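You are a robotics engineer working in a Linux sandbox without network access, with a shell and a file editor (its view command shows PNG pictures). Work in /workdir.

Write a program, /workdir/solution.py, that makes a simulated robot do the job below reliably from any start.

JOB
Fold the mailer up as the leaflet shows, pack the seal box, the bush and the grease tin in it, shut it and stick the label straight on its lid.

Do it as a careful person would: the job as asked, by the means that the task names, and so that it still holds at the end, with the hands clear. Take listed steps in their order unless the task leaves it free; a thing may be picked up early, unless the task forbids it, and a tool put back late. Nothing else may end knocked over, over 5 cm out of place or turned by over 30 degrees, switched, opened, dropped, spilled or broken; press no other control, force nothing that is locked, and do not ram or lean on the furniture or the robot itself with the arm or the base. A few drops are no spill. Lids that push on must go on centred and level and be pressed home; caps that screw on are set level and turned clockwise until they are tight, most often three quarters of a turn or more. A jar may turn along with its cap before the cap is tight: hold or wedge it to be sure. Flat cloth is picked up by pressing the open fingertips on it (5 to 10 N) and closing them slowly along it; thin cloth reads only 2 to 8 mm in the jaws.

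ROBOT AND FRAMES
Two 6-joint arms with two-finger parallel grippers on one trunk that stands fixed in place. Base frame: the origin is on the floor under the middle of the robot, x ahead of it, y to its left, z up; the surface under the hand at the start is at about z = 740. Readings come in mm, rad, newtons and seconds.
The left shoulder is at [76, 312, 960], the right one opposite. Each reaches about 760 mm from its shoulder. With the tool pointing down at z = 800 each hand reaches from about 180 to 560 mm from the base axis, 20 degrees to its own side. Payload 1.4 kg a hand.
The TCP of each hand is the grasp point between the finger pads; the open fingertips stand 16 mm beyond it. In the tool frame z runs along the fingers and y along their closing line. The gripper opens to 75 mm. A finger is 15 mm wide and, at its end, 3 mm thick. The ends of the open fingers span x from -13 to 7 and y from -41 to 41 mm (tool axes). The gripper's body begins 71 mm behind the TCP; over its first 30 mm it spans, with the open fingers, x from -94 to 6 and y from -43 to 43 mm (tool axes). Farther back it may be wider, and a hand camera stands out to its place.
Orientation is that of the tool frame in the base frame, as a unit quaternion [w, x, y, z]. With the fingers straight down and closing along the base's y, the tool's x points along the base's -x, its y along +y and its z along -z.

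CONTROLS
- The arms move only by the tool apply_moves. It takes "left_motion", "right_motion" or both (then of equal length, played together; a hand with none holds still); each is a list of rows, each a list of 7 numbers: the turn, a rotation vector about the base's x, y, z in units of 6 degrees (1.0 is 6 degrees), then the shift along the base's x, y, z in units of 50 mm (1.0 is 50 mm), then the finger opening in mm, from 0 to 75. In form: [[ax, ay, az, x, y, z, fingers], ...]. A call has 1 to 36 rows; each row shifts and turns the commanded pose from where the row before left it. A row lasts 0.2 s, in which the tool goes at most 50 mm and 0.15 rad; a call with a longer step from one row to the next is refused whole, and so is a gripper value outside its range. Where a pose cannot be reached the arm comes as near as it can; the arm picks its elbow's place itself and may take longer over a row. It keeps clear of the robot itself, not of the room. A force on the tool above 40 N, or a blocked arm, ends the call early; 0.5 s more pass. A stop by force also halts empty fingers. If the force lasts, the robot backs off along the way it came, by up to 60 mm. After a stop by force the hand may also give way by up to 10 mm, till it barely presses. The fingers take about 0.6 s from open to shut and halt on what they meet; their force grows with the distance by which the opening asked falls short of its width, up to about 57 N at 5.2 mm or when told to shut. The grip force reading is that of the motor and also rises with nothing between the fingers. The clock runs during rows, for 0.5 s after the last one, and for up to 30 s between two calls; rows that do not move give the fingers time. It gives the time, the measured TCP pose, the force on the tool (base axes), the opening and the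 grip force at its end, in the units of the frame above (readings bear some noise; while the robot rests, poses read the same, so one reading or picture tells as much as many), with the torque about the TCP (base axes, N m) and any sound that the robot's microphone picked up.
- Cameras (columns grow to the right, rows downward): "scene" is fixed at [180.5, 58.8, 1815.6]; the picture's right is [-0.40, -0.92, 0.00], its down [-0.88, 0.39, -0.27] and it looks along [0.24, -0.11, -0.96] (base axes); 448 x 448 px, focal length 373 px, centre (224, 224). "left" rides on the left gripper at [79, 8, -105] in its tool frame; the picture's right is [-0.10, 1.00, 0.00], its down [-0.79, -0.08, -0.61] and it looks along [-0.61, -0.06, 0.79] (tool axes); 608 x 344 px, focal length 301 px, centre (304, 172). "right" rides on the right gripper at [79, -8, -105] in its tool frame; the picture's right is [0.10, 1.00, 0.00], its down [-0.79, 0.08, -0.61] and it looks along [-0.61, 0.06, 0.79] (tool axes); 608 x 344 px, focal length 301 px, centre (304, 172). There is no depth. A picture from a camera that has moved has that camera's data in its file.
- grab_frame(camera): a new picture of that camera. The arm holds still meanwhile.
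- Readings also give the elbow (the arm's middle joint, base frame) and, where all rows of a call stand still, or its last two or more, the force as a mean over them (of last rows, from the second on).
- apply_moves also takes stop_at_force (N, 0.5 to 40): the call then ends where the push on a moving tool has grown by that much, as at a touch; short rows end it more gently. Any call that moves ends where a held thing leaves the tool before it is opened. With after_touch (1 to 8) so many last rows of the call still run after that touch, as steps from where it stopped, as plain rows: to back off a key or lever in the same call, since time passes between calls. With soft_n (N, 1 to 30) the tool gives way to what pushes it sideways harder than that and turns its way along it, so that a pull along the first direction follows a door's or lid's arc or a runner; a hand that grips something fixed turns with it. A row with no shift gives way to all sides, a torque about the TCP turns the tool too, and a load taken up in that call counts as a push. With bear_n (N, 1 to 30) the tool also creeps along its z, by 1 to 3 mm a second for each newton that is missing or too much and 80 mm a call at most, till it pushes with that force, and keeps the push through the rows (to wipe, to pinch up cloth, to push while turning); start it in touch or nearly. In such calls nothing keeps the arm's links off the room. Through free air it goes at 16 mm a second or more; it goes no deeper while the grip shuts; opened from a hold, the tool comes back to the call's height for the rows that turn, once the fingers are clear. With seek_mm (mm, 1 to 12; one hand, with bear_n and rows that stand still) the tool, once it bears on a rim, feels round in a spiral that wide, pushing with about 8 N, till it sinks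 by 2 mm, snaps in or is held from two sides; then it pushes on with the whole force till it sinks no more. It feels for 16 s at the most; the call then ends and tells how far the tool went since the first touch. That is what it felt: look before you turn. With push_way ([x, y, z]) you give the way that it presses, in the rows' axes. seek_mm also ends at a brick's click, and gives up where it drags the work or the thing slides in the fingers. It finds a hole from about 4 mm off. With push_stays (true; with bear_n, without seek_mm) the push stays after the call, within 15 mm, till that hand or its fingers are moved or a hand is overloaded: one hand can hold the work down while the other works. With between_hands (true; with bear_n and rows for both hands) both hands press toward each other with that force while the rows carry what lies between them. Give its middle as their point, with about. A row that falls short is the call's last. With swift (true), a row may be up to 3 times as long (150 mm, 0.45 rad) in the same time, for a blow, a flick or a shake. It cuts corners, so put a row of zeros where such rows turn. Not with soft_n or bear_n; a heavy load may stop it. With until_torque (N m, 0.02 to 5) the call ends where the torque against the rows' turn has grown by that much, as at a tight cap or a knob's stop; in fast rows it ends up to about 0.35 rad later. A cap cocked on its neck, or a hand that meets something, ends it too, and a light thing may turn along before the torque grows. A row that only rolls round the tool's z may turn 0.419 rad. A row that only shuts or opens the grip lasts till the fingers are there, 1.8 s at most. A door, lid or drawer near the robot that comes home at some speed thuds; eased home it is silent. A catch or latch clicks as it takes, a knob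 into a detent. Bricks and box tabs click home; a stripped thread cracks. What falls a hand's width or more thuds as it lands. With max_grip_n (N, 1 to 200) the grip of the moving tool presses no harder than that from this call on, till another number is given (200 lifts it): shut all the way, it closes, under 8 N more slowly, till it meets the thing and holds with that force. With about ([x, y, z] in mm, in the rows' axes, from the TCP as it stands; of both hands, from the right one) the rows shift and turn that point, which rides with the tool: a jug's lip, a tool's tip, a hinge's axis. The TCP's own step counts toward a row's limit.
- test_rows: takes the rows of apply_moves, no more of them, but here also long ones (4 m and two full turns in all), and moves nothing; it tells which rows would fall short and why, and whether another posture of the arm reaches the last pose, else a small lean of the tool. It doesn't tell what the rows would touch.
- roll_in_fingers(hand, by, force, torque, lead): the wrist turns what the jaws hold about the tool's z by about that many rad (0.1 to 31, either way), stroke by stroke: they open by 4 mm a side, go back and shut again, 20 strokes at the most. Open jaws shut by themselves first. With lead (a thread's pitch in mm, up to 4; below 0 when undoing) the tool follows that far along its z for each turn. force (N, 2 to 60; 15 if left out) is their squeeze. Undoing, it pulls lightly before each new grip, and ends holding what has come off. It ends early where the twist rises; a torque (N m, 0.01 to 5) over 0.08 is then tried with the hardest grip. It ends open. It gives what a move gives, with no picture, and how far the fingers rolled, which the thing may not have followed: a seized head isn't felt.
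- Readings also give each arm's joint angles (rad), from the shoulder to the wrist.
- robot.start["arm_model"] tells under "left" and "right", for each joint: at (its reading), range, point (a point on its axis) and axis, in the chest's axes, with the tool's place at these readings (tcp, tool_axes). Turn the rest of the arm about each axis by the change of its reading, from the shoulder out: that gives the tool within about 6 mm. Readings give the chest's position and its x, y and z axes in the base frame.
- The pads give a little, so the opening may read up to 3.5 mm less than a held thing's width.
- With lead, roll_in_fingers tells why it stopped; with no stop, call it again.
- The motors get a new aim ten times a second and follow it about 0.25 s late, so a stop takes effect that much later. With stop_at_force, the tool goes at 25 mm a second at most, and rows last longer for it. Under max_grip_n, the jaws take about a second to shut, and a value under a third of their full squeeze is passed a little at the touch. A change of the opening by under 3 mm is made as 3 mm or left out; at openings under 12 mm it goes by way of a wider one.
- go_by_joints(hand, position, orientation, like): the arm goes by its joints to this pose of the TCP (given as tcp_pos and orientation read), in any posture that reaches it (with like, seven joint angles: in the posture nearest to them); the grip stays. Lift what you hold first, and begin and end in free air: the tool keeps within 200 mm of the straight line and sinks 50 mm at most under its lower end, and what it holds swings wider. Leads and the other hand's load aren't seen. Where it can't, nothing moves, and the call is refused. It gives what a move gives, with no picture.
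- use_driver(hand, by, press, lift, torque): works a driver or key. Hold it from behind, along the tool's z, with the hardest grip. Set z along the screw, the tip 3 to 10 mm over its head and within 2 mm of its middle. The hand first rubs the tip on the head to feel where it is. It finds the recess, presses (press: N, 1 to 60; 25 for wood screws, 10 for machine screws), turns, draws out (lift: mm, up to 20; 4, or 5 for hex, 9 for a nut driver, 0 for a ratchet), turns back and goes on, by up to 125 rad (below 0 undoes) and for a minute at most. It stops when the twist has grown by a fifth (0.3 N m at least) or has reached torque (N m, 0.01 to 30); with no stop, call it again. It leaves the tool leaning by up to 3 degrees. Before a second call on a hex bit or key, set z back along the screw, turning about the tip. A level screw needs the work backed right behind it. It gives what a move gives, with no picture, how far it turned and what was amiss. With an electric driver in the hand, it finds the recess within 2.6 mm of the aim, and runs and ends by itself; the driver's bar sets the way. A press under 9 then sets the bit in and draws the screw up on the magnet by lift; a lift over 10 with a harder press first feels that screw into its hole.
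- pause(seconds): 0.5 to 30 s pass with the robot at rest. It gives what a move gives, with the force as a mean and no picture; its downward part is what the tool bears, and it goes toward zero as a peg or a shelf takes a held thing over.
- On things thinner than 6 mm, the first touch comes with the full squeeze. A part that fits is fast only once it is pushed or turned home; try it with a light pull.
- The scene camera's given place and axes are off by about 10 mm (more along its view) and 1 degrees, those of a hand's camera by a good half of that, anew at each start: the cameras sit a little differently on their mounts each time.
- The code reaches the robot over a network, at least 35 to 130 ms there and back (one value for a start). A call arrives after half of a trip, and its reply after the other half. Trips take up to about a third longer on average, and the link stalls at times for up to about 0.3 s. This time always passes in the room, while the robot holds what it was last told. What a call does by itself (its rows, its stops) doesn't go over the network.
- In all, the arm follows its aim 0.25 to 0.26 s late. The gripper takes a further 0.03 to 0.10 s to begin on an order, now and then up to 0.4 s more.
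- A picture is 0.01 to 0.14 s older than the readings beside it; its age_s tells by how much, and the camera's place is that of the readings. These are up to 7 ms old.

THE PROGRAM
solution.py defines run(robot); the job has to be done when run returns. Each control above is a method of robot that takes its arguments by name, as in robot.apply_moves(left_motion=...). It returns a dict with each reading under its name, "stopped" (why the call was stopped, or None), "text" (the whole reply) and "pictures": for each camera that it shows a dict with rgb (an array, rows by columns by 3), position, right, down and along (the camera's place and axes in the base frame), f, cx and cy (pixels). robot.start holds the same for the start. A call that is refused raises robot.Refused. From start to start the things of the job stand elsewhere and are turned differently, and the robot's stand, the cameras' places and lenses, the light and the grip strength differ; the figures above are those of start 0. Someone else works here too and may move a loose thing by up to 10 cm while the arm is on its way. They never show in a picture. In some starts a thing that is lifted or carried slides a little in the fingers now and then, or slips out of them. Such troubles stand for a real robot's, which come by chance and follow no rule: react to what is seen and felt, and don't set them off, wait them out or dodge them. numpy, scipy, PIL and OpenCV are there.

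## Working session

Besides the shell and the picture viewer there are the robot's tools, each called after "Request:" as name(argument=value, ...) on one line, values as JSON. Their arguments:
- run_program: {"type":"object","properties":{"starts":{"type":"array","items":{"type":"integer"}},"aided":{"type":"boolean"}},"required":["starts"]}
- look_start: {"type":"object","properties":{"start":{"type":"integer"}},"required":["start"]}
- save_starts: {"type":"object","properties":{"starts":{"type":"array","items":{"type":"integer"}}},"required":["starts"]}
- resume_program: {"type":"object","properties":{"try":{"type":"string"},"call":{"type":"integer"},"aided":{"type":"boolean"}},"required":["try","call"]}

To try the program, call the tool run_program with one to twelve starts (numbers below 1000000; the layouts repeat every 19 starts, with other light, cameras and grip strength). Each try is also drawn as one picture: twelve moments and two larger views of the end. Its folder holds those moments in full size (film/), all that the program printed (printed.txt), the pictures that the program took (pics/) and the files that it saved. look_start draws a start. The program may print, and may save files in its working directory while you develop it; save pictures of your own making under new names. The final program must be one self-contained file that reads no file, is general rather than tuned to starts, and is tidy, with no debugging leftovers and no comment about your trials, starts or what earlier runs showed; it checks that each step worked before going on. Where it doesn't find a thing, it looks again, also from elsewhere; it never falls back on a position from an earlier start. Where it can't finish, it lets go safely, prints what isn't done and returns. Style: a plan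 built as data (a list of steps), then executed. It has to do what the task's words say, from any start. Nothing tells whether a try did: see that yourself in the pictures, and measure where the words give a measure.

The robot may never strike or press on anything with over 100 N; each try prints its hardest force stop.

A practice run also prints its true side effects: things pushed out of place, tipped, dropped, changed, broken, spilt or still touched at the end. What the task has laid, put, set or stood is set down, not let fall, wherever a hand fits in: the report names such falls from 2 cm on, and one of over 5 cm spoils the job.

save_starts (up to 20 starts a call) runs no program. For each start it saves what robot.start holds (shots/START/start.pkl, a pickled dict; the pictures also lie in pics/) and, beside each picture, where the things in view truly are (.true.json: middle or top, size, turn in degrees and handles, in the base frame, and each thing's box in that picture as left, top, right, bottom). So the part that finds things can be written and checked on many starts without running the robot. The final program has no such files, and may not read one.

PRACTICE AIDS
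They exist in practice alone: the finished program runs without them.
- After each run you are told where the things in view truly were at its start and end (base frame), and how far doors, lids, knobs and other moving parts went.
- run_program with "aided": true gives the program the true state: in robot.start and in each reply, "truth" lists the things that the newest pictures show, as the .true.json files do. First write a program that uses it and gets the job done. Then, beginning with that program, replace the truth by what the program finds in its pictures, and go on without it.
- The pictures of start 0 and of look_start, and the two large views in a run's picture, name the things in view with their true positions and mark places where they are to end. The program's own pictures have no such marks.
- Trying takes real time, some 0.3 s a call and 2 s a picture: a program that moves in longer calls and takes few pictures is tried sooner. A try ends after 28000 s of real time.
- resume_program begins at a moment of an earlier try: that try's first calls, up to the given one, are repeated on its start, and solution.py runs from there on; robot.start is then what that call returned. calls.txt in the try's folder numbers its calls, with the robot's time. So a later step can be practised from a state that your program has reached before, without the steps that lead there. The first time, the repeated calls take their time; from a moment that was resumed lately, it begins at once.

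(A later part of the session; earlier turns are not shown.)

```bash
cd /workdir; cat dev/src/8_place.py dev/src/9_plan.py
```

```text
# ---------------------------------------------------------------- making room

USUAL_PLACE, SLIDE_COST = vec(430, -20, -92), 25
PLACES = block(np.arange(294, 511, 12), np.arange(-130, 201, 15), np.arange(-114, -65, 6))


class Rehearsal(Cell):
    """A stand-in for the cell that notes the hands' poses instead of moving them."""

    def __init__(self, cell, mailer):
        vars(self).update(vars(cell), arms=deepcopy(cell.arms), mailer=mailer, parts={}, poses={RIGHT: [], LEFT: []})
        self.home()
        self.poses = {RIGHT: [], LEFT: []}

    def move(self, paths, by_joints=False, free=False, still=0, grip_force=None):
        for side, ways in paths.items():
            arm = self.arms[side]
            self.poses[side] += ways[-1:] if by_joints else ways
            arm.goal, arm.width = ways[-1], 66
            arm.joints = arm.aim = arm.joints_for(arm.goal.tip, arm.goal.axes)

    def aim(self, side, creases=()):
        return self.side(side)

    def grips(self, side, name):
        return True


def placed(places, points):
    """Points given in the mailer's frame, for each of these places of it."""
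    turns = Rotation.from_rotvec(np.outer(places[:, 2], UP), degrees=True).as_matrix()
    return points @ turns.transpose(0, 2, 1) + (places * (1, 1, 0) + TABLE * UP)[:, None], turns


def thinned(points, axis):
    """Of the points in each 8 mm column along this axis, the one that is least along it."""
    points = points[np.argsort(points[:, axis])]
    columns = np.round(np.delete(points, axis, 1) / 8) @ (1, 1000)
    return points[np.unique(columns, return_index=True)[1]]


class Needs:
    """What a step asks of the mailer's place: the hands' poses, and the space that they and the card take."""

    def __init__(self, cell, action, arguments, mailer):
        stand_in = Rehearsal(cell, mailer)
        action(stand_in, *arguments)
        self.arguments, self.poses = arguments, {}
        for side, ways in ((side, ways) for side, ways in stand_in.poses.items() if ways):
            arm, axes = cell.arms[side], np.array([way.axes for way in ways])
            tcps = np.array([way.tip for way in ways]) - axes @ TIP
            joints = np.array([arm.joints_for(way.tip, way.axes) for way in ways])
            wound = joints + [arm.wind_up(angles, way.load) for angles, way in zip(joints, ways)]
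            self.poses[side] = ((tcps - mailer.origin) @ mailer.axes, mailer.axes.T @ axes,
                                np.array([joints, wound]) - arm.inverse(tcps, axes))
        hands = np.concatenate([hand_points(way) for ways in stand_in.poses.values() for way in ways])
        told = np.concatenate([hand_points(cell.arms[side].told(way)) - (TRUNK_MARGIN, 0, 0)
                               for side, ways in stand_in.poses.items() for way in ways] + [hands])
        hands, told, card = ((points - mailer.origin) @ mailer.axes for points in (hands, told, mailer.surface(7)))
        low = thinned(np.r_[hands, card], 2)
        self.space = np.r_[low[norm(low[:, :2] / (150, 100)) > 1], thinned(told[abs(told[:, 2] - 126) < 45], 1)]
        self.feet = thinned(np.r_[hands[hands[:, 2] < 5], block((-91, 91), (-75, 54), (0,))], 2)
        self.everywhere = self.rooms(cell, PLACES)

    def rooms(self, cell, places):
        """For each place, how many mm or hundredths of a rad the step has to spare there."""
        rooms = cell.table.behind_edge(placed(places, self.feet)[0]).min(1)
        for side, (tcps, axes, offsets) in self.poses.items():
            tcps, turns = placed(places, tcps)
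            joints = cell.arms[side].inverse(tcps, turns[:, None] @ axes)[:, None] + offsets
            rooms = np.minimum(rooms, 100 * joint_margin(joints).min((1, 2)))
        near = rooms > -8
        if near.any():
            rooms[near] = np.minimum(rooms[near], cell.table.gap(placed(places[near], self.space)[0]) - 4)
        return rooms


def rehearse(cell, plan):
    """Works out what each step needs, and the room that it has at each place on the table."""
    mailer = Mailer(USUAL_PLACE)
    for step in plan:
        cell.needs[step.title] = [Needs(cell, step.sketch or step.action, arguments, mailer) for arguments in step.ways]
        mailer = mailer.changed(folds=step.creases)


def schedule(cell, steps, slides):
    """For each of these steps, the mailer's place and the way to do it, with much room and few slides in all.

    The more `slides` have just been made, the less another is worth.
    """
    here = cell.mailer.place
    places, low = np.r_[[here], PLACES], (cell.mailer.surface(14) - cell.mailer.origin) @ cell.mailer.axes
    rooms = [np.array([np.r_[needs.rooms(cell, places[:1]), needs.everywhere - 2] for needs in cell.needs[step.title]])
             for step in steps]
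    totals = [np.zeros(len(places))]
    for room in rooms[::-1]:
        room = room.max(0)
        totals.insert(0, (26 - room).clip(0) ** 2 / 12 + 30 * (6 - room).clip(0) - 0.02 * room
                      + np.minimum(totals[0], totals[0].min() + SLIDE_COST))
    totals[0][1:] += SLIDE_COST * 2 ** slides + 0.05 * norm((PLACES - here) * (1, 1, 4))
    for _ in range(60):
        best = np.argmin(totals[0])
        gaps = cell.table.gap(placed(np.linspace(here, places[best], 8), low)[0])
        if gaps.min() >= min(gaps[0] - 3, 8):
            break
        totals[0][best] += 1000
    chosen = []
    for step, room, total in zip(steps, rooms, totals):
        if total[best] > total.min() + SLIDE_COST:
            best = np.argmin(total + 0.05 * norm((places - places[best]) * (1, 1, 4)))
        chosen.append((places[best], cell.needs[step.title][np.argmax(room[:, best].clip(max=25))]))
    return chosen


def slide_by_wall(cell, shift):
    """Carries the mailer along the table by a finished side wall, as far as an arm reaches. Returns how far."""
    def grasp(side, share):
        return anchor_grasp(Side(cell.mailer.changed(shift * share), side))._replace(grip=0)

    def merit(side, share):
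        room = min(cell.arms[side].room(raised(grasp(side, k), z)) for k in (0, share) for z in (0, 75))
        return min(room, 12) + 0.03 * room + 5 * share

    side, share = max(product(cell.mailer.walled, (0.3, 0.6, 1)), key=lambda choice: merit(*choice))
    end = grasp(side, share)
    cell.park(-side)
    anchor(cell, side, 0)
    cell.move({side: [end]}, still=1)
    cell.move({side: [end._replace(grip=38)] * 3 + [withdrawn(raised(end, 40), 25, 38)]}, grip_force=200)
    return shift * share


def slide_by_pressing(cell, shift):
    """Drags the mailer along the table under the fingertips of both hands, as far as they reach. Returns how far."""
    mailer = cell.mailer
    card = mailer.surface(10)
    if mailer.folds["lid"] > 70:
        spots, card = [(72, 0, LID_HEIGHT)], card[:0]
    else:
        spots = [(u, v, CARD) for u, v in ((140, 20), (140, -15), (50, 10), (20, 10))]
        if mailer.folds["back wall"] < 4:
            spots.append((70, 165, CARD))
        card = card[card[:, 2] > TABLE + 8]

    def presser(side, share, spot, head, lean):
        return Side(mailer.changed(shift * share), side).way(spot + UP * 7 * sind(lean), attitude(head, lean), 40,
                                                             force=-8 * UP, pace=12)

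    def options(side, share):
        for pose in product(spots, (0, -30, 30, -60), (5, 24, 42)):
            start, end = presser(side, 0, *pose), presser(side, share, *pose)
            room = min(*map(cell.arms[side].room, (start, end, raised(start, 60), raised(end, 60))), 2 * hand_gap(start, card))
            yield min(room, 11) + 0.1 * min(room, 25) + 0.02 * pose[0][0], share, pose

    def merit(pair):
        right, left = (presser(side, 0, *option[2]) for side, option in zip(NAME, pair))
        return pair[0][0] + pair[1][0] + 6 * pair[0][1] + min(hand_gap(right, hand_points(left)), 30)

    pair = max((pair for share in (0.4, 1) for pair in product(*(sorted(options(side, share))[-8:] for side in NAME))), key=merit)
    paths = {side: [presser(side, share * k, *pose) for k in (0, 0.3, 0.6, 0.85, 1, 1)] for side, (_, share, pose) in zip(NAME, pair)}
    drags = {side: 3 * unit(path[-1].tip - path[0].tip) for side, path in paths.items()}
    cell.home()
    cell.move({side: [raised(path[0], 60)] for side, path in paths.items()}, True, True)
    cell.move({side: landing(path[0]) for side, path in paths.items()})
    for k in range(1, 6):
        cell.move({side: [path[k]._replace(load=path[k].load + np.r_[drags[side], 0, 0, 0])] for side, path in paths.items()})
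        for side, arm in cell.arms.items():
            drag = drags[side] + 0.2 * (arm.goal.tip - arm.pose()[0]) * (1, 1, 0)
            drags[side] = unit(drag) * min(norm(drag), 9)
    cell.move({side: path[-1:] for side, path in paths.items()})
    let_go(cell, RIGHT, LEFT)
    return shift * pair[0][1]


def slide(cell, place):
    by_wall = cell.mailer.walled and cell.mailer.folds["lid"] < 70
    cell.look(shift=(slide_by_wall if by_wall else slide_by_pressing)(cell, place - cell.mailer.place))


def make_room(cell, steps):
    """Clears the parts away and slides the mailer till the first of these steps can be done. Returns its arguments."""
    slides = 0
    for _ in range(12):
        chosen = schedule(cell, steps, slides)
        place, needs = chosen[0]
        card = (cell.mailer.surface(14) - cell.mailer.origin) @ cell.mailer.axes
        swept = np.concatenate([*placed(np.linspace(cell.mailer.place, place, 6), card)[0]]
                               + [placed(spot[None], later.space)[0][0] for spot, later in chosen])
        cell.keep_clear = thinned(swept[swept[:, 2] < TABLE + 28], 2)
        in_the_way = [name for name, spot in cell.parts.items()
                      if distance_to(part_rim(name, spot), cell.keep_clear).min() < 16]
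        if in_the_way and steps[0].action is not pack:
            move_aside(cell, in_the_way[0])
        elif (place != cell.mailer.place).any():
            slide(cell, place)
            slides += 1
        else:
            cell.home()
            return needs.arguments
    raise Trouble("the mailer does not go where there is room for the step")


# ---------------------------------------------------------------- the plan

# A step: its action with the arguments for each way to do it, the angles at which it usually leaves the creases
# that it turns, the test that it has worked, and what to rehearse for it where that is not the action itself.
Step = namedtuple("Step", "title action ways creases check sketch", defaults=(None,))
EITHER = (RIGHT, LEFT)


def fold(title, least, creases, action, sides, *arguments):
    """A step that has worked if the first of its creases is seen at `least` degrees or more."""
    return Step(title, action, [(side, *arguments) for side in sides], creases,
                lambda cell: cell.mailer.folds[next(iter(creases))] >= least)


def ear_step(side, end):
    ear = f"{NAME[side]} {end} ear"
    return fold(f"fold the {ear} in", 78, {ear: 96, end + " wall": 66}, crease_ear, [side], end)


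def wall_steps(side):
    outer, top, inner, wing = (f"{NAME[side]} {panel}" for panel in ("outer wall", "wall top", "inner wall", "lid wing"))
    return [fold(f"raise the {outer}", 35, {outer: 50, top: 8, inner: 1, wing: 0, "front wall": 72 if side == RIGHT else 88},
                 raise_side, [side]),
            Step(f"roll the {inner} in", roll_side, [(side,)], {**rolled_in(side), wing: 0, "front wall": 88, "back wall": 88},
                 lambda cell: cell.clicked and side in cell.mailer.walled)]


PLAN = [
    fold("bend the back wall up", 6, {"back wall": 12, "right back ear": 2, "left back ear": 2},
         bend_up, EITHER, (96, 110.3), -6, 3, -1),
    fold("lift the back wall", 32, {"back wall": 40, "right lid wing": 5, "left lid wing": 5}, lift_back_wall, EITHER[::-1]),
    fold("crease the back wall", 55, {"back wall": 78}, crease_back_wall, EITHER[::-1]),
    fold("bend the front wall up", 7, {"front wall": 11}, bend_up, EITHER, (50, -112.5), 3, 3, 1, 25),
    fold("crease the front wall", 55, {"front wall": 78}, crease_front_wall, EITHER),
    *(ear_step(side, end) for side in EITHER for end in ("back", "front")),
    *wall_steps(RIGHT),
    *wall_steps(LEFT),
    *(Step(f"pack the {name}", pack, [(name,)], {}, partial(packed, name=name), put_in) for name in PARTS),
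    *(fold(f"fold the {name} lid wing in", 80, {name + " lid wing": 90}, crease_wing, [side])
      for side, name in NAME.items()),
    fold("fold the tuck flap in", 60, {"tuck flap": 68, "lid": -14}, crease_tuck, EITHER),
    fold("shut the lid", 85, {"lid": 90, "tuck flap": 89}, shut_lid, EITHER),
    Step("stick the label on", stick_label, [()], {}, labelled, sketch_label),
]


def back_off(cell):
    """Puts back a part that is held, lets go of the card, and draws the hands clear."""
    if cell.held_part:
        side, name, grasp = cell.held_part
        travel(cell, side, raised(grasp._replace(grip=0), 40))
        set_down(cell, side, grasp, 30)
        cell.parts[name] = vec(*grasp.tip[:2], np.degrees(np.arctan2(grasp.axes[1, 0], grasp.axes[0, 0])))
    for side, arm in cell.arms.items():
        loose = Way(*arm.pose(), 0 if cell.holds(side) else min(arm.width + 18, 75), pace=15)
        retreats = [loose._replace(tip=withdrawn(loose, back).tip + (ahead, 0, up))
                    for back, ahead, up in ((45, 0, 45), (20, 10, 70), (0, 30, 70), (0, 30, 30))]
        if loose.tip[2] < TABLE + 190:
            with suppress(Trouble):
                cell.move({side: [loose] * 3 + [max(retreats, key=lambda way: min(arm.room(way), 8))]},
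                          grip_force=None if cell.holds(side) else 200)


@contextmanager
def recovering(cell, title):
    """Reports trouble within, and backs off from it."""
    try:
        yield
    except Trouble as trouble:
        print(f"{title}: {trouble}")
        back_off(cell)


def look_round(cell):
    """Calibrates the arms, finds the job's things and maps the table; from other poses again if that fails."""
    for variant in range(3):
        with recovering(cell, "look round"):
            views = calibrate(cell, variant)
            label, parts = spot_label(views), {name: spot_part(name, views) for name in PARTS}
            for name, place in ("label", label), *parts.items():
                if place is None:
                    raise Trouble(f"the {name} is not to be seen")
            loose = np.concatenate([cell.mailer.surface(10)[:, :2]] + [part_rim(*part) for part in parts.items()])
            cell.label, cell.parts, cell.table = label, parts, Table(views, loose, label)
            return
    raise Trouble("the things of the job have not all been found")


def attempt(cell, steps):
    """Does the first of these steps and tells whether it has worked."""
    step = steps[0]
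    with recovering(cell, step.title):
        step.action(cell, *make_room(cell, steps))
    for _ in range(3):
        with recovering(cell, step.title):
            cell.look(step.creases)
            return step.check(cell)
    raise Trouble(f"it is not to be seen how the try to {step.title} went")


def carry_out(cell, plan, done):
    """Goes through the plan, adding to `done`. A step that fails is tried again, after the one before if need be."""
    failures = Counter()
    while len(done) < len(plan):
        step = plan[len(done)]
        if attempt(cell, plan[len(done):]):
            done.append(step)
            continue
        failures[step.title] += 1
        if failures[step.title] == 4:
            raise Trouble(f"four tries to {step.title} have failed")
        if done and set(list(done[-1].creases)[:1]) & set(step.creases) and not done[-1].check(cell):
            done.pop()


def run(robot):
    cell, done = Cell(robot), []
    try:
        look_round(cell)
        rehearse(cell, PLAN)
        carry_out(cell, PLAN, done)
    except Trouble as trouble:
        print(f"Stopped: {trouble}. Not done: {'; '.join(step.title for step in PLAN[len(done):])}.")
        with suppress(Trouble):
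            back_off(cell)
    with suppress(Trouble):
        cell.park(RIGHT, LEFT)
```

```bash
cd /workdir; cat dev/src/5_lid.py dev/src/6_pack.py; sed -n 100,168p dev/src/2_things.py
```

```text
# ---------------------------------------------------------------- the lid

def follow(cell, side, ways, most, grip_force=None):
    """Takes a hand through these poses against the card's spring, adding up to `most` of what force it lacks."""
    extra = np.zeros(3)
    for way in ways:
        cell.move({side: [way._replace(load=way.load + np.r_[extra, 0, 0, 0])]}, grip_force=grip_force)
        extra = extra + 0.8 * cell.arms[side].lacking_force()
        extra *= min(1, most / (norm(extra) + 1e-9))


def withdrawn(way, distance, grip=None):
    return Way(way.tip - distance * way.axes[:, 2], way.axes, way.grip if grip is None else grip, pace=30)


def anchor_grasp(frame):
    return frame.way((87, -16, 44), attitude(-90, 50), 38, pace=15)


def anchor(cell, side, force=16):
    """Grips a side wall and presses it on the table. Returns the waypoints that leave it."""
    frame = cell.side(side)
    grasp = anchor_grasp(frame)
    above = frame.shifted(grasp, 0, -20, 55)
    cell.move({side: [above]}, True, True)
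    cell.move({side: [grasp]})
    cell.move({side: [grasp._replace(grip=0)]}, still=5, grip_force=25)
    cell.move({side: [grasp._replace(grip=0, load=np.r_[-force * UP, 0, 0, 0])]})
    return [grasp._replace(grip=0)] + [grasp] * 3 + [above]


def turn_over(cell, side, grasp, start, peak):
    """Grips a flap and turns it about its crease; `grasp` gives the hand's pose for an angle. Returns its rest."""
    rest = 0.5 * peak + 9
    cell.move({side: [withdrawn(grasp(start), 60, 50)]}, True, True)
    cell.move({side: [grasp(start)._replace(grip=50)]})
    cell.move({side: [grasp(start)]}, still=5, grip_force=30)
    follow(cell, side, [grasp(angle) for angle in np.linspace(start, peak, 6)[[1, 2, 3, 4, 5, 5]]], 3)
    dwell(cell, side, 5)
    cell.move({side: [grasp(angle) for angle in np.linspace(peak - 10, rest, 3)]})
    cell.move({side: [grasp(rest)._replace(grip=40)] * 3 + [withdrawn(grasp(rest), 65, 40)]}, grip_force=200)
    return rest


def pincher(frame, flap, u, v, axes, angle, lid=None, gap=0, push=0, slack=0):
    """The pose in which one fingertip holds a flap of the lid at this angle while the other finger backs the lid."""
    folds, across = {flap: angle, "lid": frame.folds["lid"] if lid is None else lid}, -axes[:, 1]
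    point, inward = frame.spot(flap, u, v, folds)
    point = point - inward * (gap + CARD / 2 + 7 * abs(inward @ axes[:, 0]) + 3 * max(0, -inward @ across))
    corner, lid_inward = frame.spot("lid", min(u, 80), min(v, 218.3), folds)
    grip = max((corner - point) @ across,
               ((corner - point) @ lid_inward - 7 * abs(lid_inward @ axes[:, 0])) / (across @ lid_inward))
    grip += CARD / 2 + gap / 2 + slack
    return frame.way(point, axes, np.clip(grip, 14, 75), 1, push * (inward - (inward @ across) * across), 10)


def crease_wing(cell, side, peak=156):
    frame = cell.side(side)
    start = frame.folds["lid wing"]

    def grasp(angle):
        point = frame.spot("lid wing", 106, 180, {"lid wing": angle})[0]
        return frame.way(point, rx(frame.folds["back wall"] + frame.folds["lid"] - 90) @ rz(-angle) @ attitude(0, 48), 0, pace=18)

    def way(angle, **options):
        return pincher(frame, "lid wing", 115, 176, attitude(0, 58), angle,
                       slack=np.interp(angle, (85, 115), (10, 0)), **options)

    leave = anchor(cell, -side)
    if start < 55:
        start = turn_over(cell, side, grasp, start, 112)
    entry, clear = way(start, gap=14), way(85, gap=10)
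    cell.move({side: [withdrawn(entry, 30)]}, True, True)
    cell.move({side: [entry]})
    follow(cell, side, [way(angle, push=1.2) for angle in np.linspace(start + 10, peak, 6)], 5, 16)
    dwell(cell, side, 5)
    cell.move({side: [way(angle) for angle in np.linspace(peak - 8, 85, 5)] + [clear, withdrawn(clear, 40)]},
              grip_force=200)
    cell.move({-side: leave}, grip_force=200)


def crease_tuck(cell, side, peak=120):
    """Bends the tuck flap forward as far as the wrist goes, leaning the lid back to add to it."""
    frame = cell.side(side)
    start, upright = frame.folds["tuck flap"], 90 - frame.folds["back wall"]

    def grasp(angle):
        lid = np.interp(angle, (start, 60, peak), (frame.folds["lid"], upright - 5, upright - 47))
        point = frame.spot("tuck flap", 30, 244, {"tuck flap": angle, "lid": lid})[0]
        return frame.way(point, rx(angle + lid - upright) @ attitude(0, 44), 0, pace=18)

    leave = anchor(cell, -side)
    turn_over(cell, side, grasp, start, peak)
    cell.move({-side: leave}, grip_force=200)


def shut_lid(cell, side, bend=128):
    """Pinches the tuck flap against the lid, leads it in behind the front wall, and presses the lid home."""
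    frame = cell.side(side)
    start, upright = frame.folds["tuck flap"], 90 - frame.folds["back wall"]

    def axes(roll):
        return rx(roll) @ attitude(0, 53)

    def way(lid, tuck, **options):
        roll = max(lid - upright - 31, np.interp(tuck, (70, 115), (-4, -23)))
        return pincher(frame, "tuck flap", 33, 255, axes(roll), tuck, lid,
                       slack=np.interp(tuck, (103, 123), (22, 0)), **options)

    def presser(lid, grip, push, roll=6):
        point, inward = frame.spot("lid", 33, 180, {"lid": lid})
        return frame.way(point - 5.5 * inward, axes(roll), grip, -1, push * inward, 6)

    leave = anchor(cell, -side)
    cell.move({side: [withdrawn(way(frame.folds["lid"], start, gap=18), 45)]}, True, True, still=1)
    frame = cell.aim(side, ["lid", "tuck flap"])
    lid, start = frame.folds["lid"], frame.folds["tuck flap"]
    cell.move({side: [way(lid, start, gap=12)]})
    follow(cell, side, [way(np.interp(tuck, (start, 100, bend), (lid, lid + 12, upright + 5)), tuck,
                            push=1 + 0.06 * (min(tuck, 110) - start)) for tuck in np.linspace(start + 8, bend, 7)], 3, 25)
    cell.move({side: [way(upright + 5, bend)]})
    cell.move({-side: leave}, grip_force=200)
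    follow(cell, side, [way(lid, bend) for lid in (18, 30, 42, 52, 60, 65, 68, 68)], 3, 25)
    cell.move({side: [presser(69, 44, 2.5, 22), presser(72, 62, 3)]}, grip_force=200)
    cell.move({side: [presser(80, 62, 4), presser(91, 62, 6), presser(92, 62, 12)]}, still=15)
    let_go(cell, side)


# ---------------------------------------------------------------- the parts

def column(points, top):
    return np.concatenate([np.c_[points, np.full(len(points), TABLE + z)] for z in np.linspace(4, top, 2 + int(top) // 25)])


def part_rim(name, place):
    """Points round a part's footprint."""
    if name != "seal box":
        return ring(place, PARTS[name].size[1] / 2)
    return place[:2] + (ring(vec(0, 0), 50).clip((-35, -23), (35, 23)) @ rz(place[2])[:2, :2].T)


def obstacles(cell, without=None):
    """Points on the mailer and the loose parts."""
    loose = [column(part_rim(name, place), 18) for name, place in cell.parts.items() if name != without]
    card = cell.mailer.surface(10)
    return np.concatenate(loose + [card[card[:, 2] > TABLE + 6]])


def grasp_at(name, place, heading, lean, tilt=0):
    opening = PARTS[name].width + 22
    height = 3.5 + 7 * abs(sind(lean)) + 0.4 * opening * abs(sind(tilt))
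    return Way(vec(*place[:2], TABLE + height), attitude(heading, lean, tilt), opening, pace=12)


def choose_grasp(cell, name, leans, tilts=(0,)):
    """The hand and the heading, lean and tilt with which it takes a part most freely; None if there is no room."""
    place, points, options = cell.parts[name], obstacles(cell, name), []
    headings = place[2] % 180 + vec(0, 180) if name == "seal box" else np.arange(45, 316, 15)
    side = LEFT if place[1] > -60 else RIGHT
    for pose in product(headings, leans, tilts):
        grasp = grasp_at(name, place, *pose)
        room = min(cell.arms[side].room(grasp), cell.arms[side].room(raised(grasp, 45)), 3 * hand_gap(grasp, points),
                   2 * cell.table.gap(hand_points(grasp)))
        options.append((min(room, 30) - 0.02 * abs(pose[0] - 195) - 0.05 * abs(pose[1] - 20) - abs(pose[2]), room, pose))
    _, room, pose = max(options)
    return (side, pose) if room > 6 else None


def look_at_part(cell, name, side, pose):
    """Looks at a part from as steeply above as the arm allows. Tells whether it still lies where it did."""
    place, (heading, lean, tilt) = cell.parts[name], pose
    hovers = [withdrawn(grasp_at(name, place, heading, angle, slant), 85)
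              for slant in (tilt, 2 * tilt) for angle in np.linspace(min(lean, 0), lean, 4)]
    travel(cell, side, max(hovers, key=lambda way: min(cell.arms[side].room(way), 10)))
    seen = spot_part(name, [cell.view(side)])
    cell.parts[name] = find_part(cell, name) if seen is None else seen
    return seen is not None and norm(seen[:2] - place[:2]) < 25 and (name != "seal box" or abs(wrap(seen[2] - place[2], 180)) < 12)


def travel(cell, side, way):
    """Takes a hand to a pose in free air, over or round what is in its way."""
    arm, points = cell.arms[side], np.r_[obstacles(cell), hand_points(cell.arms[-side].goal)]
    porch = cell.side(side).way((215, -35, 135), attitude(-90, 25), arm.goal.grip)
    routes = [[way], [raised(arm.goal, 60), raised(way, 60), way], [porch, way],
              [raised(arm.goal, 60), porch, raised(way, 60), way], [raised(arm.goal, 150), raised(way, 150), way]]

    def risk(route):
        path = [Way(*arm.pose(joints), grip) for joints, grip, _ in arm.sample(route, True)]
        return sum(max(0, 20 - min(hand_gap(step, points), cell.table.gap(cloud), cloud[:, 2].min() - TABLE)) ** 2
                   + 1e5 * (arm.room(step) < 1) + 1 for step in path for cloud in [hand_points(step)])

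    cell.move({side: min(routes, key=risk)}, True, True, still=1)


def find_part(cell, name):
    """Looks for a part all over the table."""
    for side in LEFT, RIGHT:
        for way in lookouts(side)[::-1]:
            if hand_gap(way, obstacles(cell)) > 45:
                travel(cell, side, way)
                place = spot_part(name, [cell.view(side)])
                if place is not None:
                    return place
    raise Trouble(f"the {name} is not to be seen")


def lift(cell, name, side, pose):
    """Grips a part and lifts it a little. Tells whether it has come along."""
    place, (heading, lean, tilt) = cell.parts[name], pose
    grasp = grasp_at(name, place, heading + wrap(place[2] - heading, 180) * (name == "seal box"), lean, tilt)
    cell.move({side: [raised(grasp, 30, 20)]}, free=True)
    cell.move({side: [raised(grasp, 28), grasp]}, still=1)
    cell.move({side: [grasp._replace(grip=0)]}, still=8, grip_force=PARTS[name].force)
    cell.held_part = side, name, grasp
    if cell.grips(side, name):
        cell.move({side: [raised(grasp._replace(grip=0), 35, 12)]}, free=True)
    if not cell.grips(side, name):
        cell.move({side: [grasp._replace(grip=0)] + [grasp] * 4 + [withdrawn(grasp, 45)]}, grip_force=200)
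    return bool(cell.held_part)


def pick(cell, name, leans, tilts=(0,)):
    """Takes a part off the table. Returns the hand with its heading, lean and tilt, or None if there is no room."""
    for _ in range(8):
        choice = choose_grasp(cell, name, leans, tilts)
        if choice is None:
            return None
        cell.park(-choice[0])
        if look_at_part(cell, name, *choice) and lift(cell, name, *choice):
            del cell.parts[name]
            return choice
    raise Trouble(f"the {name} is not to be got hold of")


def set_down(cell, side, way, height):
    """Lowers what a hand holds from this height till it stands, lets go and rises again."""
    arm = cell.arms[side]
    held = way._replace(grip=0)
    cell.move({side: [raised(held, height, 20)]}, free=True)
    cell.move({side: [raised(held, height - 2), raised(held, 12, 10), raised(held, -2, 4)]}, still=1)
    cell.held_part = None
    loose = raised(way, -1, 10)._replace(grip=arm.width + 9)
    cell.move({side: [loose] * 4 + [raised(loose, 25, 10), raised(loose, height + 15, 20)]}, grip_force=200)


def put_in(cell, name, side=LEFT):
    """Sets the held part down in its place in the mailer."""
    part = PARTS[name]
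    height = grasp_at(name, (0, 0), 0, part.lean).tip[2] - TABLE + CARD

    def target(frame, v=part.place[1]):
        return frame.way((part.place[0] * frame.sign, v, height), attitude(-90, part.lean), 0)

    travel(cell, side, raised(target(cell.side(side), -25), 125))
    if cell.grips(side, name):
        set_down(cell, side, target(cell.aim(side)), 78)


def distance_to(spots, points):
    return norm(spots[:, None, :2] - points[:, :2]).min(1, initial=500)


def move_aside(cell, name):
    """Moves a part to where it is out of the way and easy to take for packing."""
    choice = pick(cell, name, range(-55, 51, 15), (0, -7, 7, -11, 11))
    if choice is None:
        raise Trouble(f"there is no room to take the {name}")
    side, (_, lean, tilt) = choice
    arm, spots = cell.arms[side], block(np.arange(260, 561, 20), -side * np.arange(160, 581, 20), (TABLE,))
    rooms = np.min([distance_to(spots, cell.keep_clear) - 55, distance_to(spots, obstacles(cell)) - 60,
                    cell.table.gap(spots[:, None]) - 55, cell.table.behind_edge(spots) - 60], 0)
    merits, options = rooms.clip(max=30) - 0.03 * norm(spots[:, :2] - (430, -330 * side)), []
    for k, heading in product(np.argsort(-merits)[:120], 180 - side * vec(0, 25)):
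        room = min(arm.room(raised(grasp_at(name, spots[k], heading, *pose), height))
                   for pose in ((lean, tilt), (PARTS[name].lean, 0)) for height in (0, 60))
        options.append((merits[k] + 3 * min(room, 20), *spots[k, :2], heading))
    place = vec(*max(options)[1:])
    way = grasp_at(name, place, place[2], lean, tilt)._replace(grip=0)
    travel(cell, side, raised(way, 40, 25))
    if cell.grips(side, name):
        set_down(cell, side, way, 30)
    else:
        place = find_part(cell, name)
    cell.parts[name] = place


def pack(cell, name):
    for _ in range(3):
        choice = pick(cell, name, (PARTS[name].lean,))
        if choice:
            return put_in(cell, name, choice[0])
        move_aside(cell, name)


def packed(cell, name):
    """Whether the part is seen in the mailer."""
    if name in cell.parts:
        return False
    cell.park(RIGHT)
    ways = [cell.side(LEFT).way(point, attitude(head, lean), 75)
            for lean in (0, 12, 24) for point, head in (((-10, -15, 140), -90), ((20, -15, 150), -35))]
    for way in [way for way in ways if cell.arms[LEFT].room(way) > 8][:3]:
        travel(cell, LEFT, way)
        place = spot_part(name, [cell.view(LEFT)])
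        if place is not None:
            break
    else:
        place = find_part(cell, name)
    if (np.abs((vec(*place[:2], TABLE) - cell.mailer.origin) @ cell.mailer.axes) > (85, 55, 1)).any():
        cell.parts[name] = place
    return name not in cell.parts


def fit_label(view, middle, axes):
    """By how much (x, y, turn) the label is seen off this pose, and the share of its outline that bears it out."""
    white = np.where(view.hidden, np.nan, cv2.morphologyEx(view.rgb.min(2), cv2.MORPH_CLOSE, disc(7)))
    half = vec(*LABEL_SIZE[::-1], 0) / 2
    normals = np.repeat([(1, 0, 0), (0, 1, 0), (-1, 0, 0), (0, -1, 0)], 16, 0)
    tangents = np.cross(UP, normals)
    rim = (normals + tangents * np.tile(np.linspace(-0.85, 0.85, 16), 4)[:, None]) * half
    paper = np.nanpercentile(np.r_[sample(white, view.project(middle + 0.6 * rim @ axes.T)), 100], 80)
    x = np.zeros(3)

    def project(points, x):
        return view.project(middle + (*x[:2], 0) + points @ (rz(x[2]) @ axes).T)

    for reach in (24, 12, 6, 3):
        pixels, across = outward(lambda points: project(points, x), rim, tangents, normals)
        found, drop = find_edges(white, white > 0.85 * paper, pixels, across, reach)
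        good = np.nan_to_num(drop) > 0.2
        x = least_squares(lambda x: np.r_[((project(rim, x) - found) * across).sum(1)[good], x * 0.05],
                          x, loss="cauchy", f_scale=reach / 4).x
    return x, good.mean()


def feeder_points(label, front):
    """Points that fill the feeder under a label at this place, from this far along the label on."""
    points = block(np.arange(-58, 59, 3), np.arange(front, 95, 3), np.arange(FEEDER_HEIGHT, 40, -5))
    return points @ rz(label[2]).T + (*label[:2], TABLE)


class Table:
    """What is fixed about the work: the table's front edge, all that stands on it, and the robot's trunk."""

    GRID = 5

    def __init__(self, views, loose, label):
        """Maps where the views show no bare wood, but for the `loose` points, which belong to the job's things."""
        plans = np.array([from_above(view, wood(view), 0) for view in views])
        bare = opened(np.nansum(plans, 0) > 0.5, 15) > 0
        covered = np.zeros(bare.shape, np.uint8)
        for point in (loose - MAP_CORNER).astype(int).tolist():
            cv2.circle(covered, point, 22, 1, cv2.FILLED)
        lines = np.arange(250, MAP_SIZE[1] - 250)
        first = bare[lines].argmax(1)
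        edge = (np.c_[first, lines] + MAP_CORNER)[bare[lines, first] & (covered[lines, first] == 0)]
        self.edge = least_squares(lambda line: np.polyval(line, edge[:, 1]) - edge[:, 0], (0, np.median(edge[:, 0])),
                                  loss="cauchy", f_scale=5).x
        inward = self.behind_edge(np.indices(MAP_SIZE).T + MAP_CORNER)
        taken = opened(np.isfinite(plans).any(0) & ~bare & (covered == 0) & (inward > 10), 25)
        depth = cv2.distanceTransform(taken, cv2.DIST_L2, 5)[::self.GRID, ::self.GRID].T
        heights = np.arange(0, 300, self.GRID)
        solid = heights < np.maximum(1.5 * depth, (depth > 0) * (FEEDER_HEIGHT + 2))[..., None]
        self.shape = np.array(solid.shape)
        solid[tuple(slice(low, high + 1) for low, high in self.cells(TRUNK_FRONT[[0, -1]]))] = True
        solid[self.cells(feeder_points(label, -LABEL_SIZE[0] / 2))] = True
        self.gaps = (distance_transform_edt(~solid) * self.GRID).clip(0, 99).astype(np.uint8)

    def cells(self, points):
        cells = ((points - (*MAP_CORNER, TABLE)) / self.GRID + 0.5).clip(0, self.shape - 1).astype(int)
        return tuple(np.moveaxis(cells, -1, 0))

    def gap(self, points):
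        """How far the nearest of these points stays from all that is fixed."""
        return self.gaps[self.cells(points)].min(-1).astype(float)

    def behind_edge(self, points):
        return points[..., 0] - np.polyval(self.edge, points[..., 1])
```

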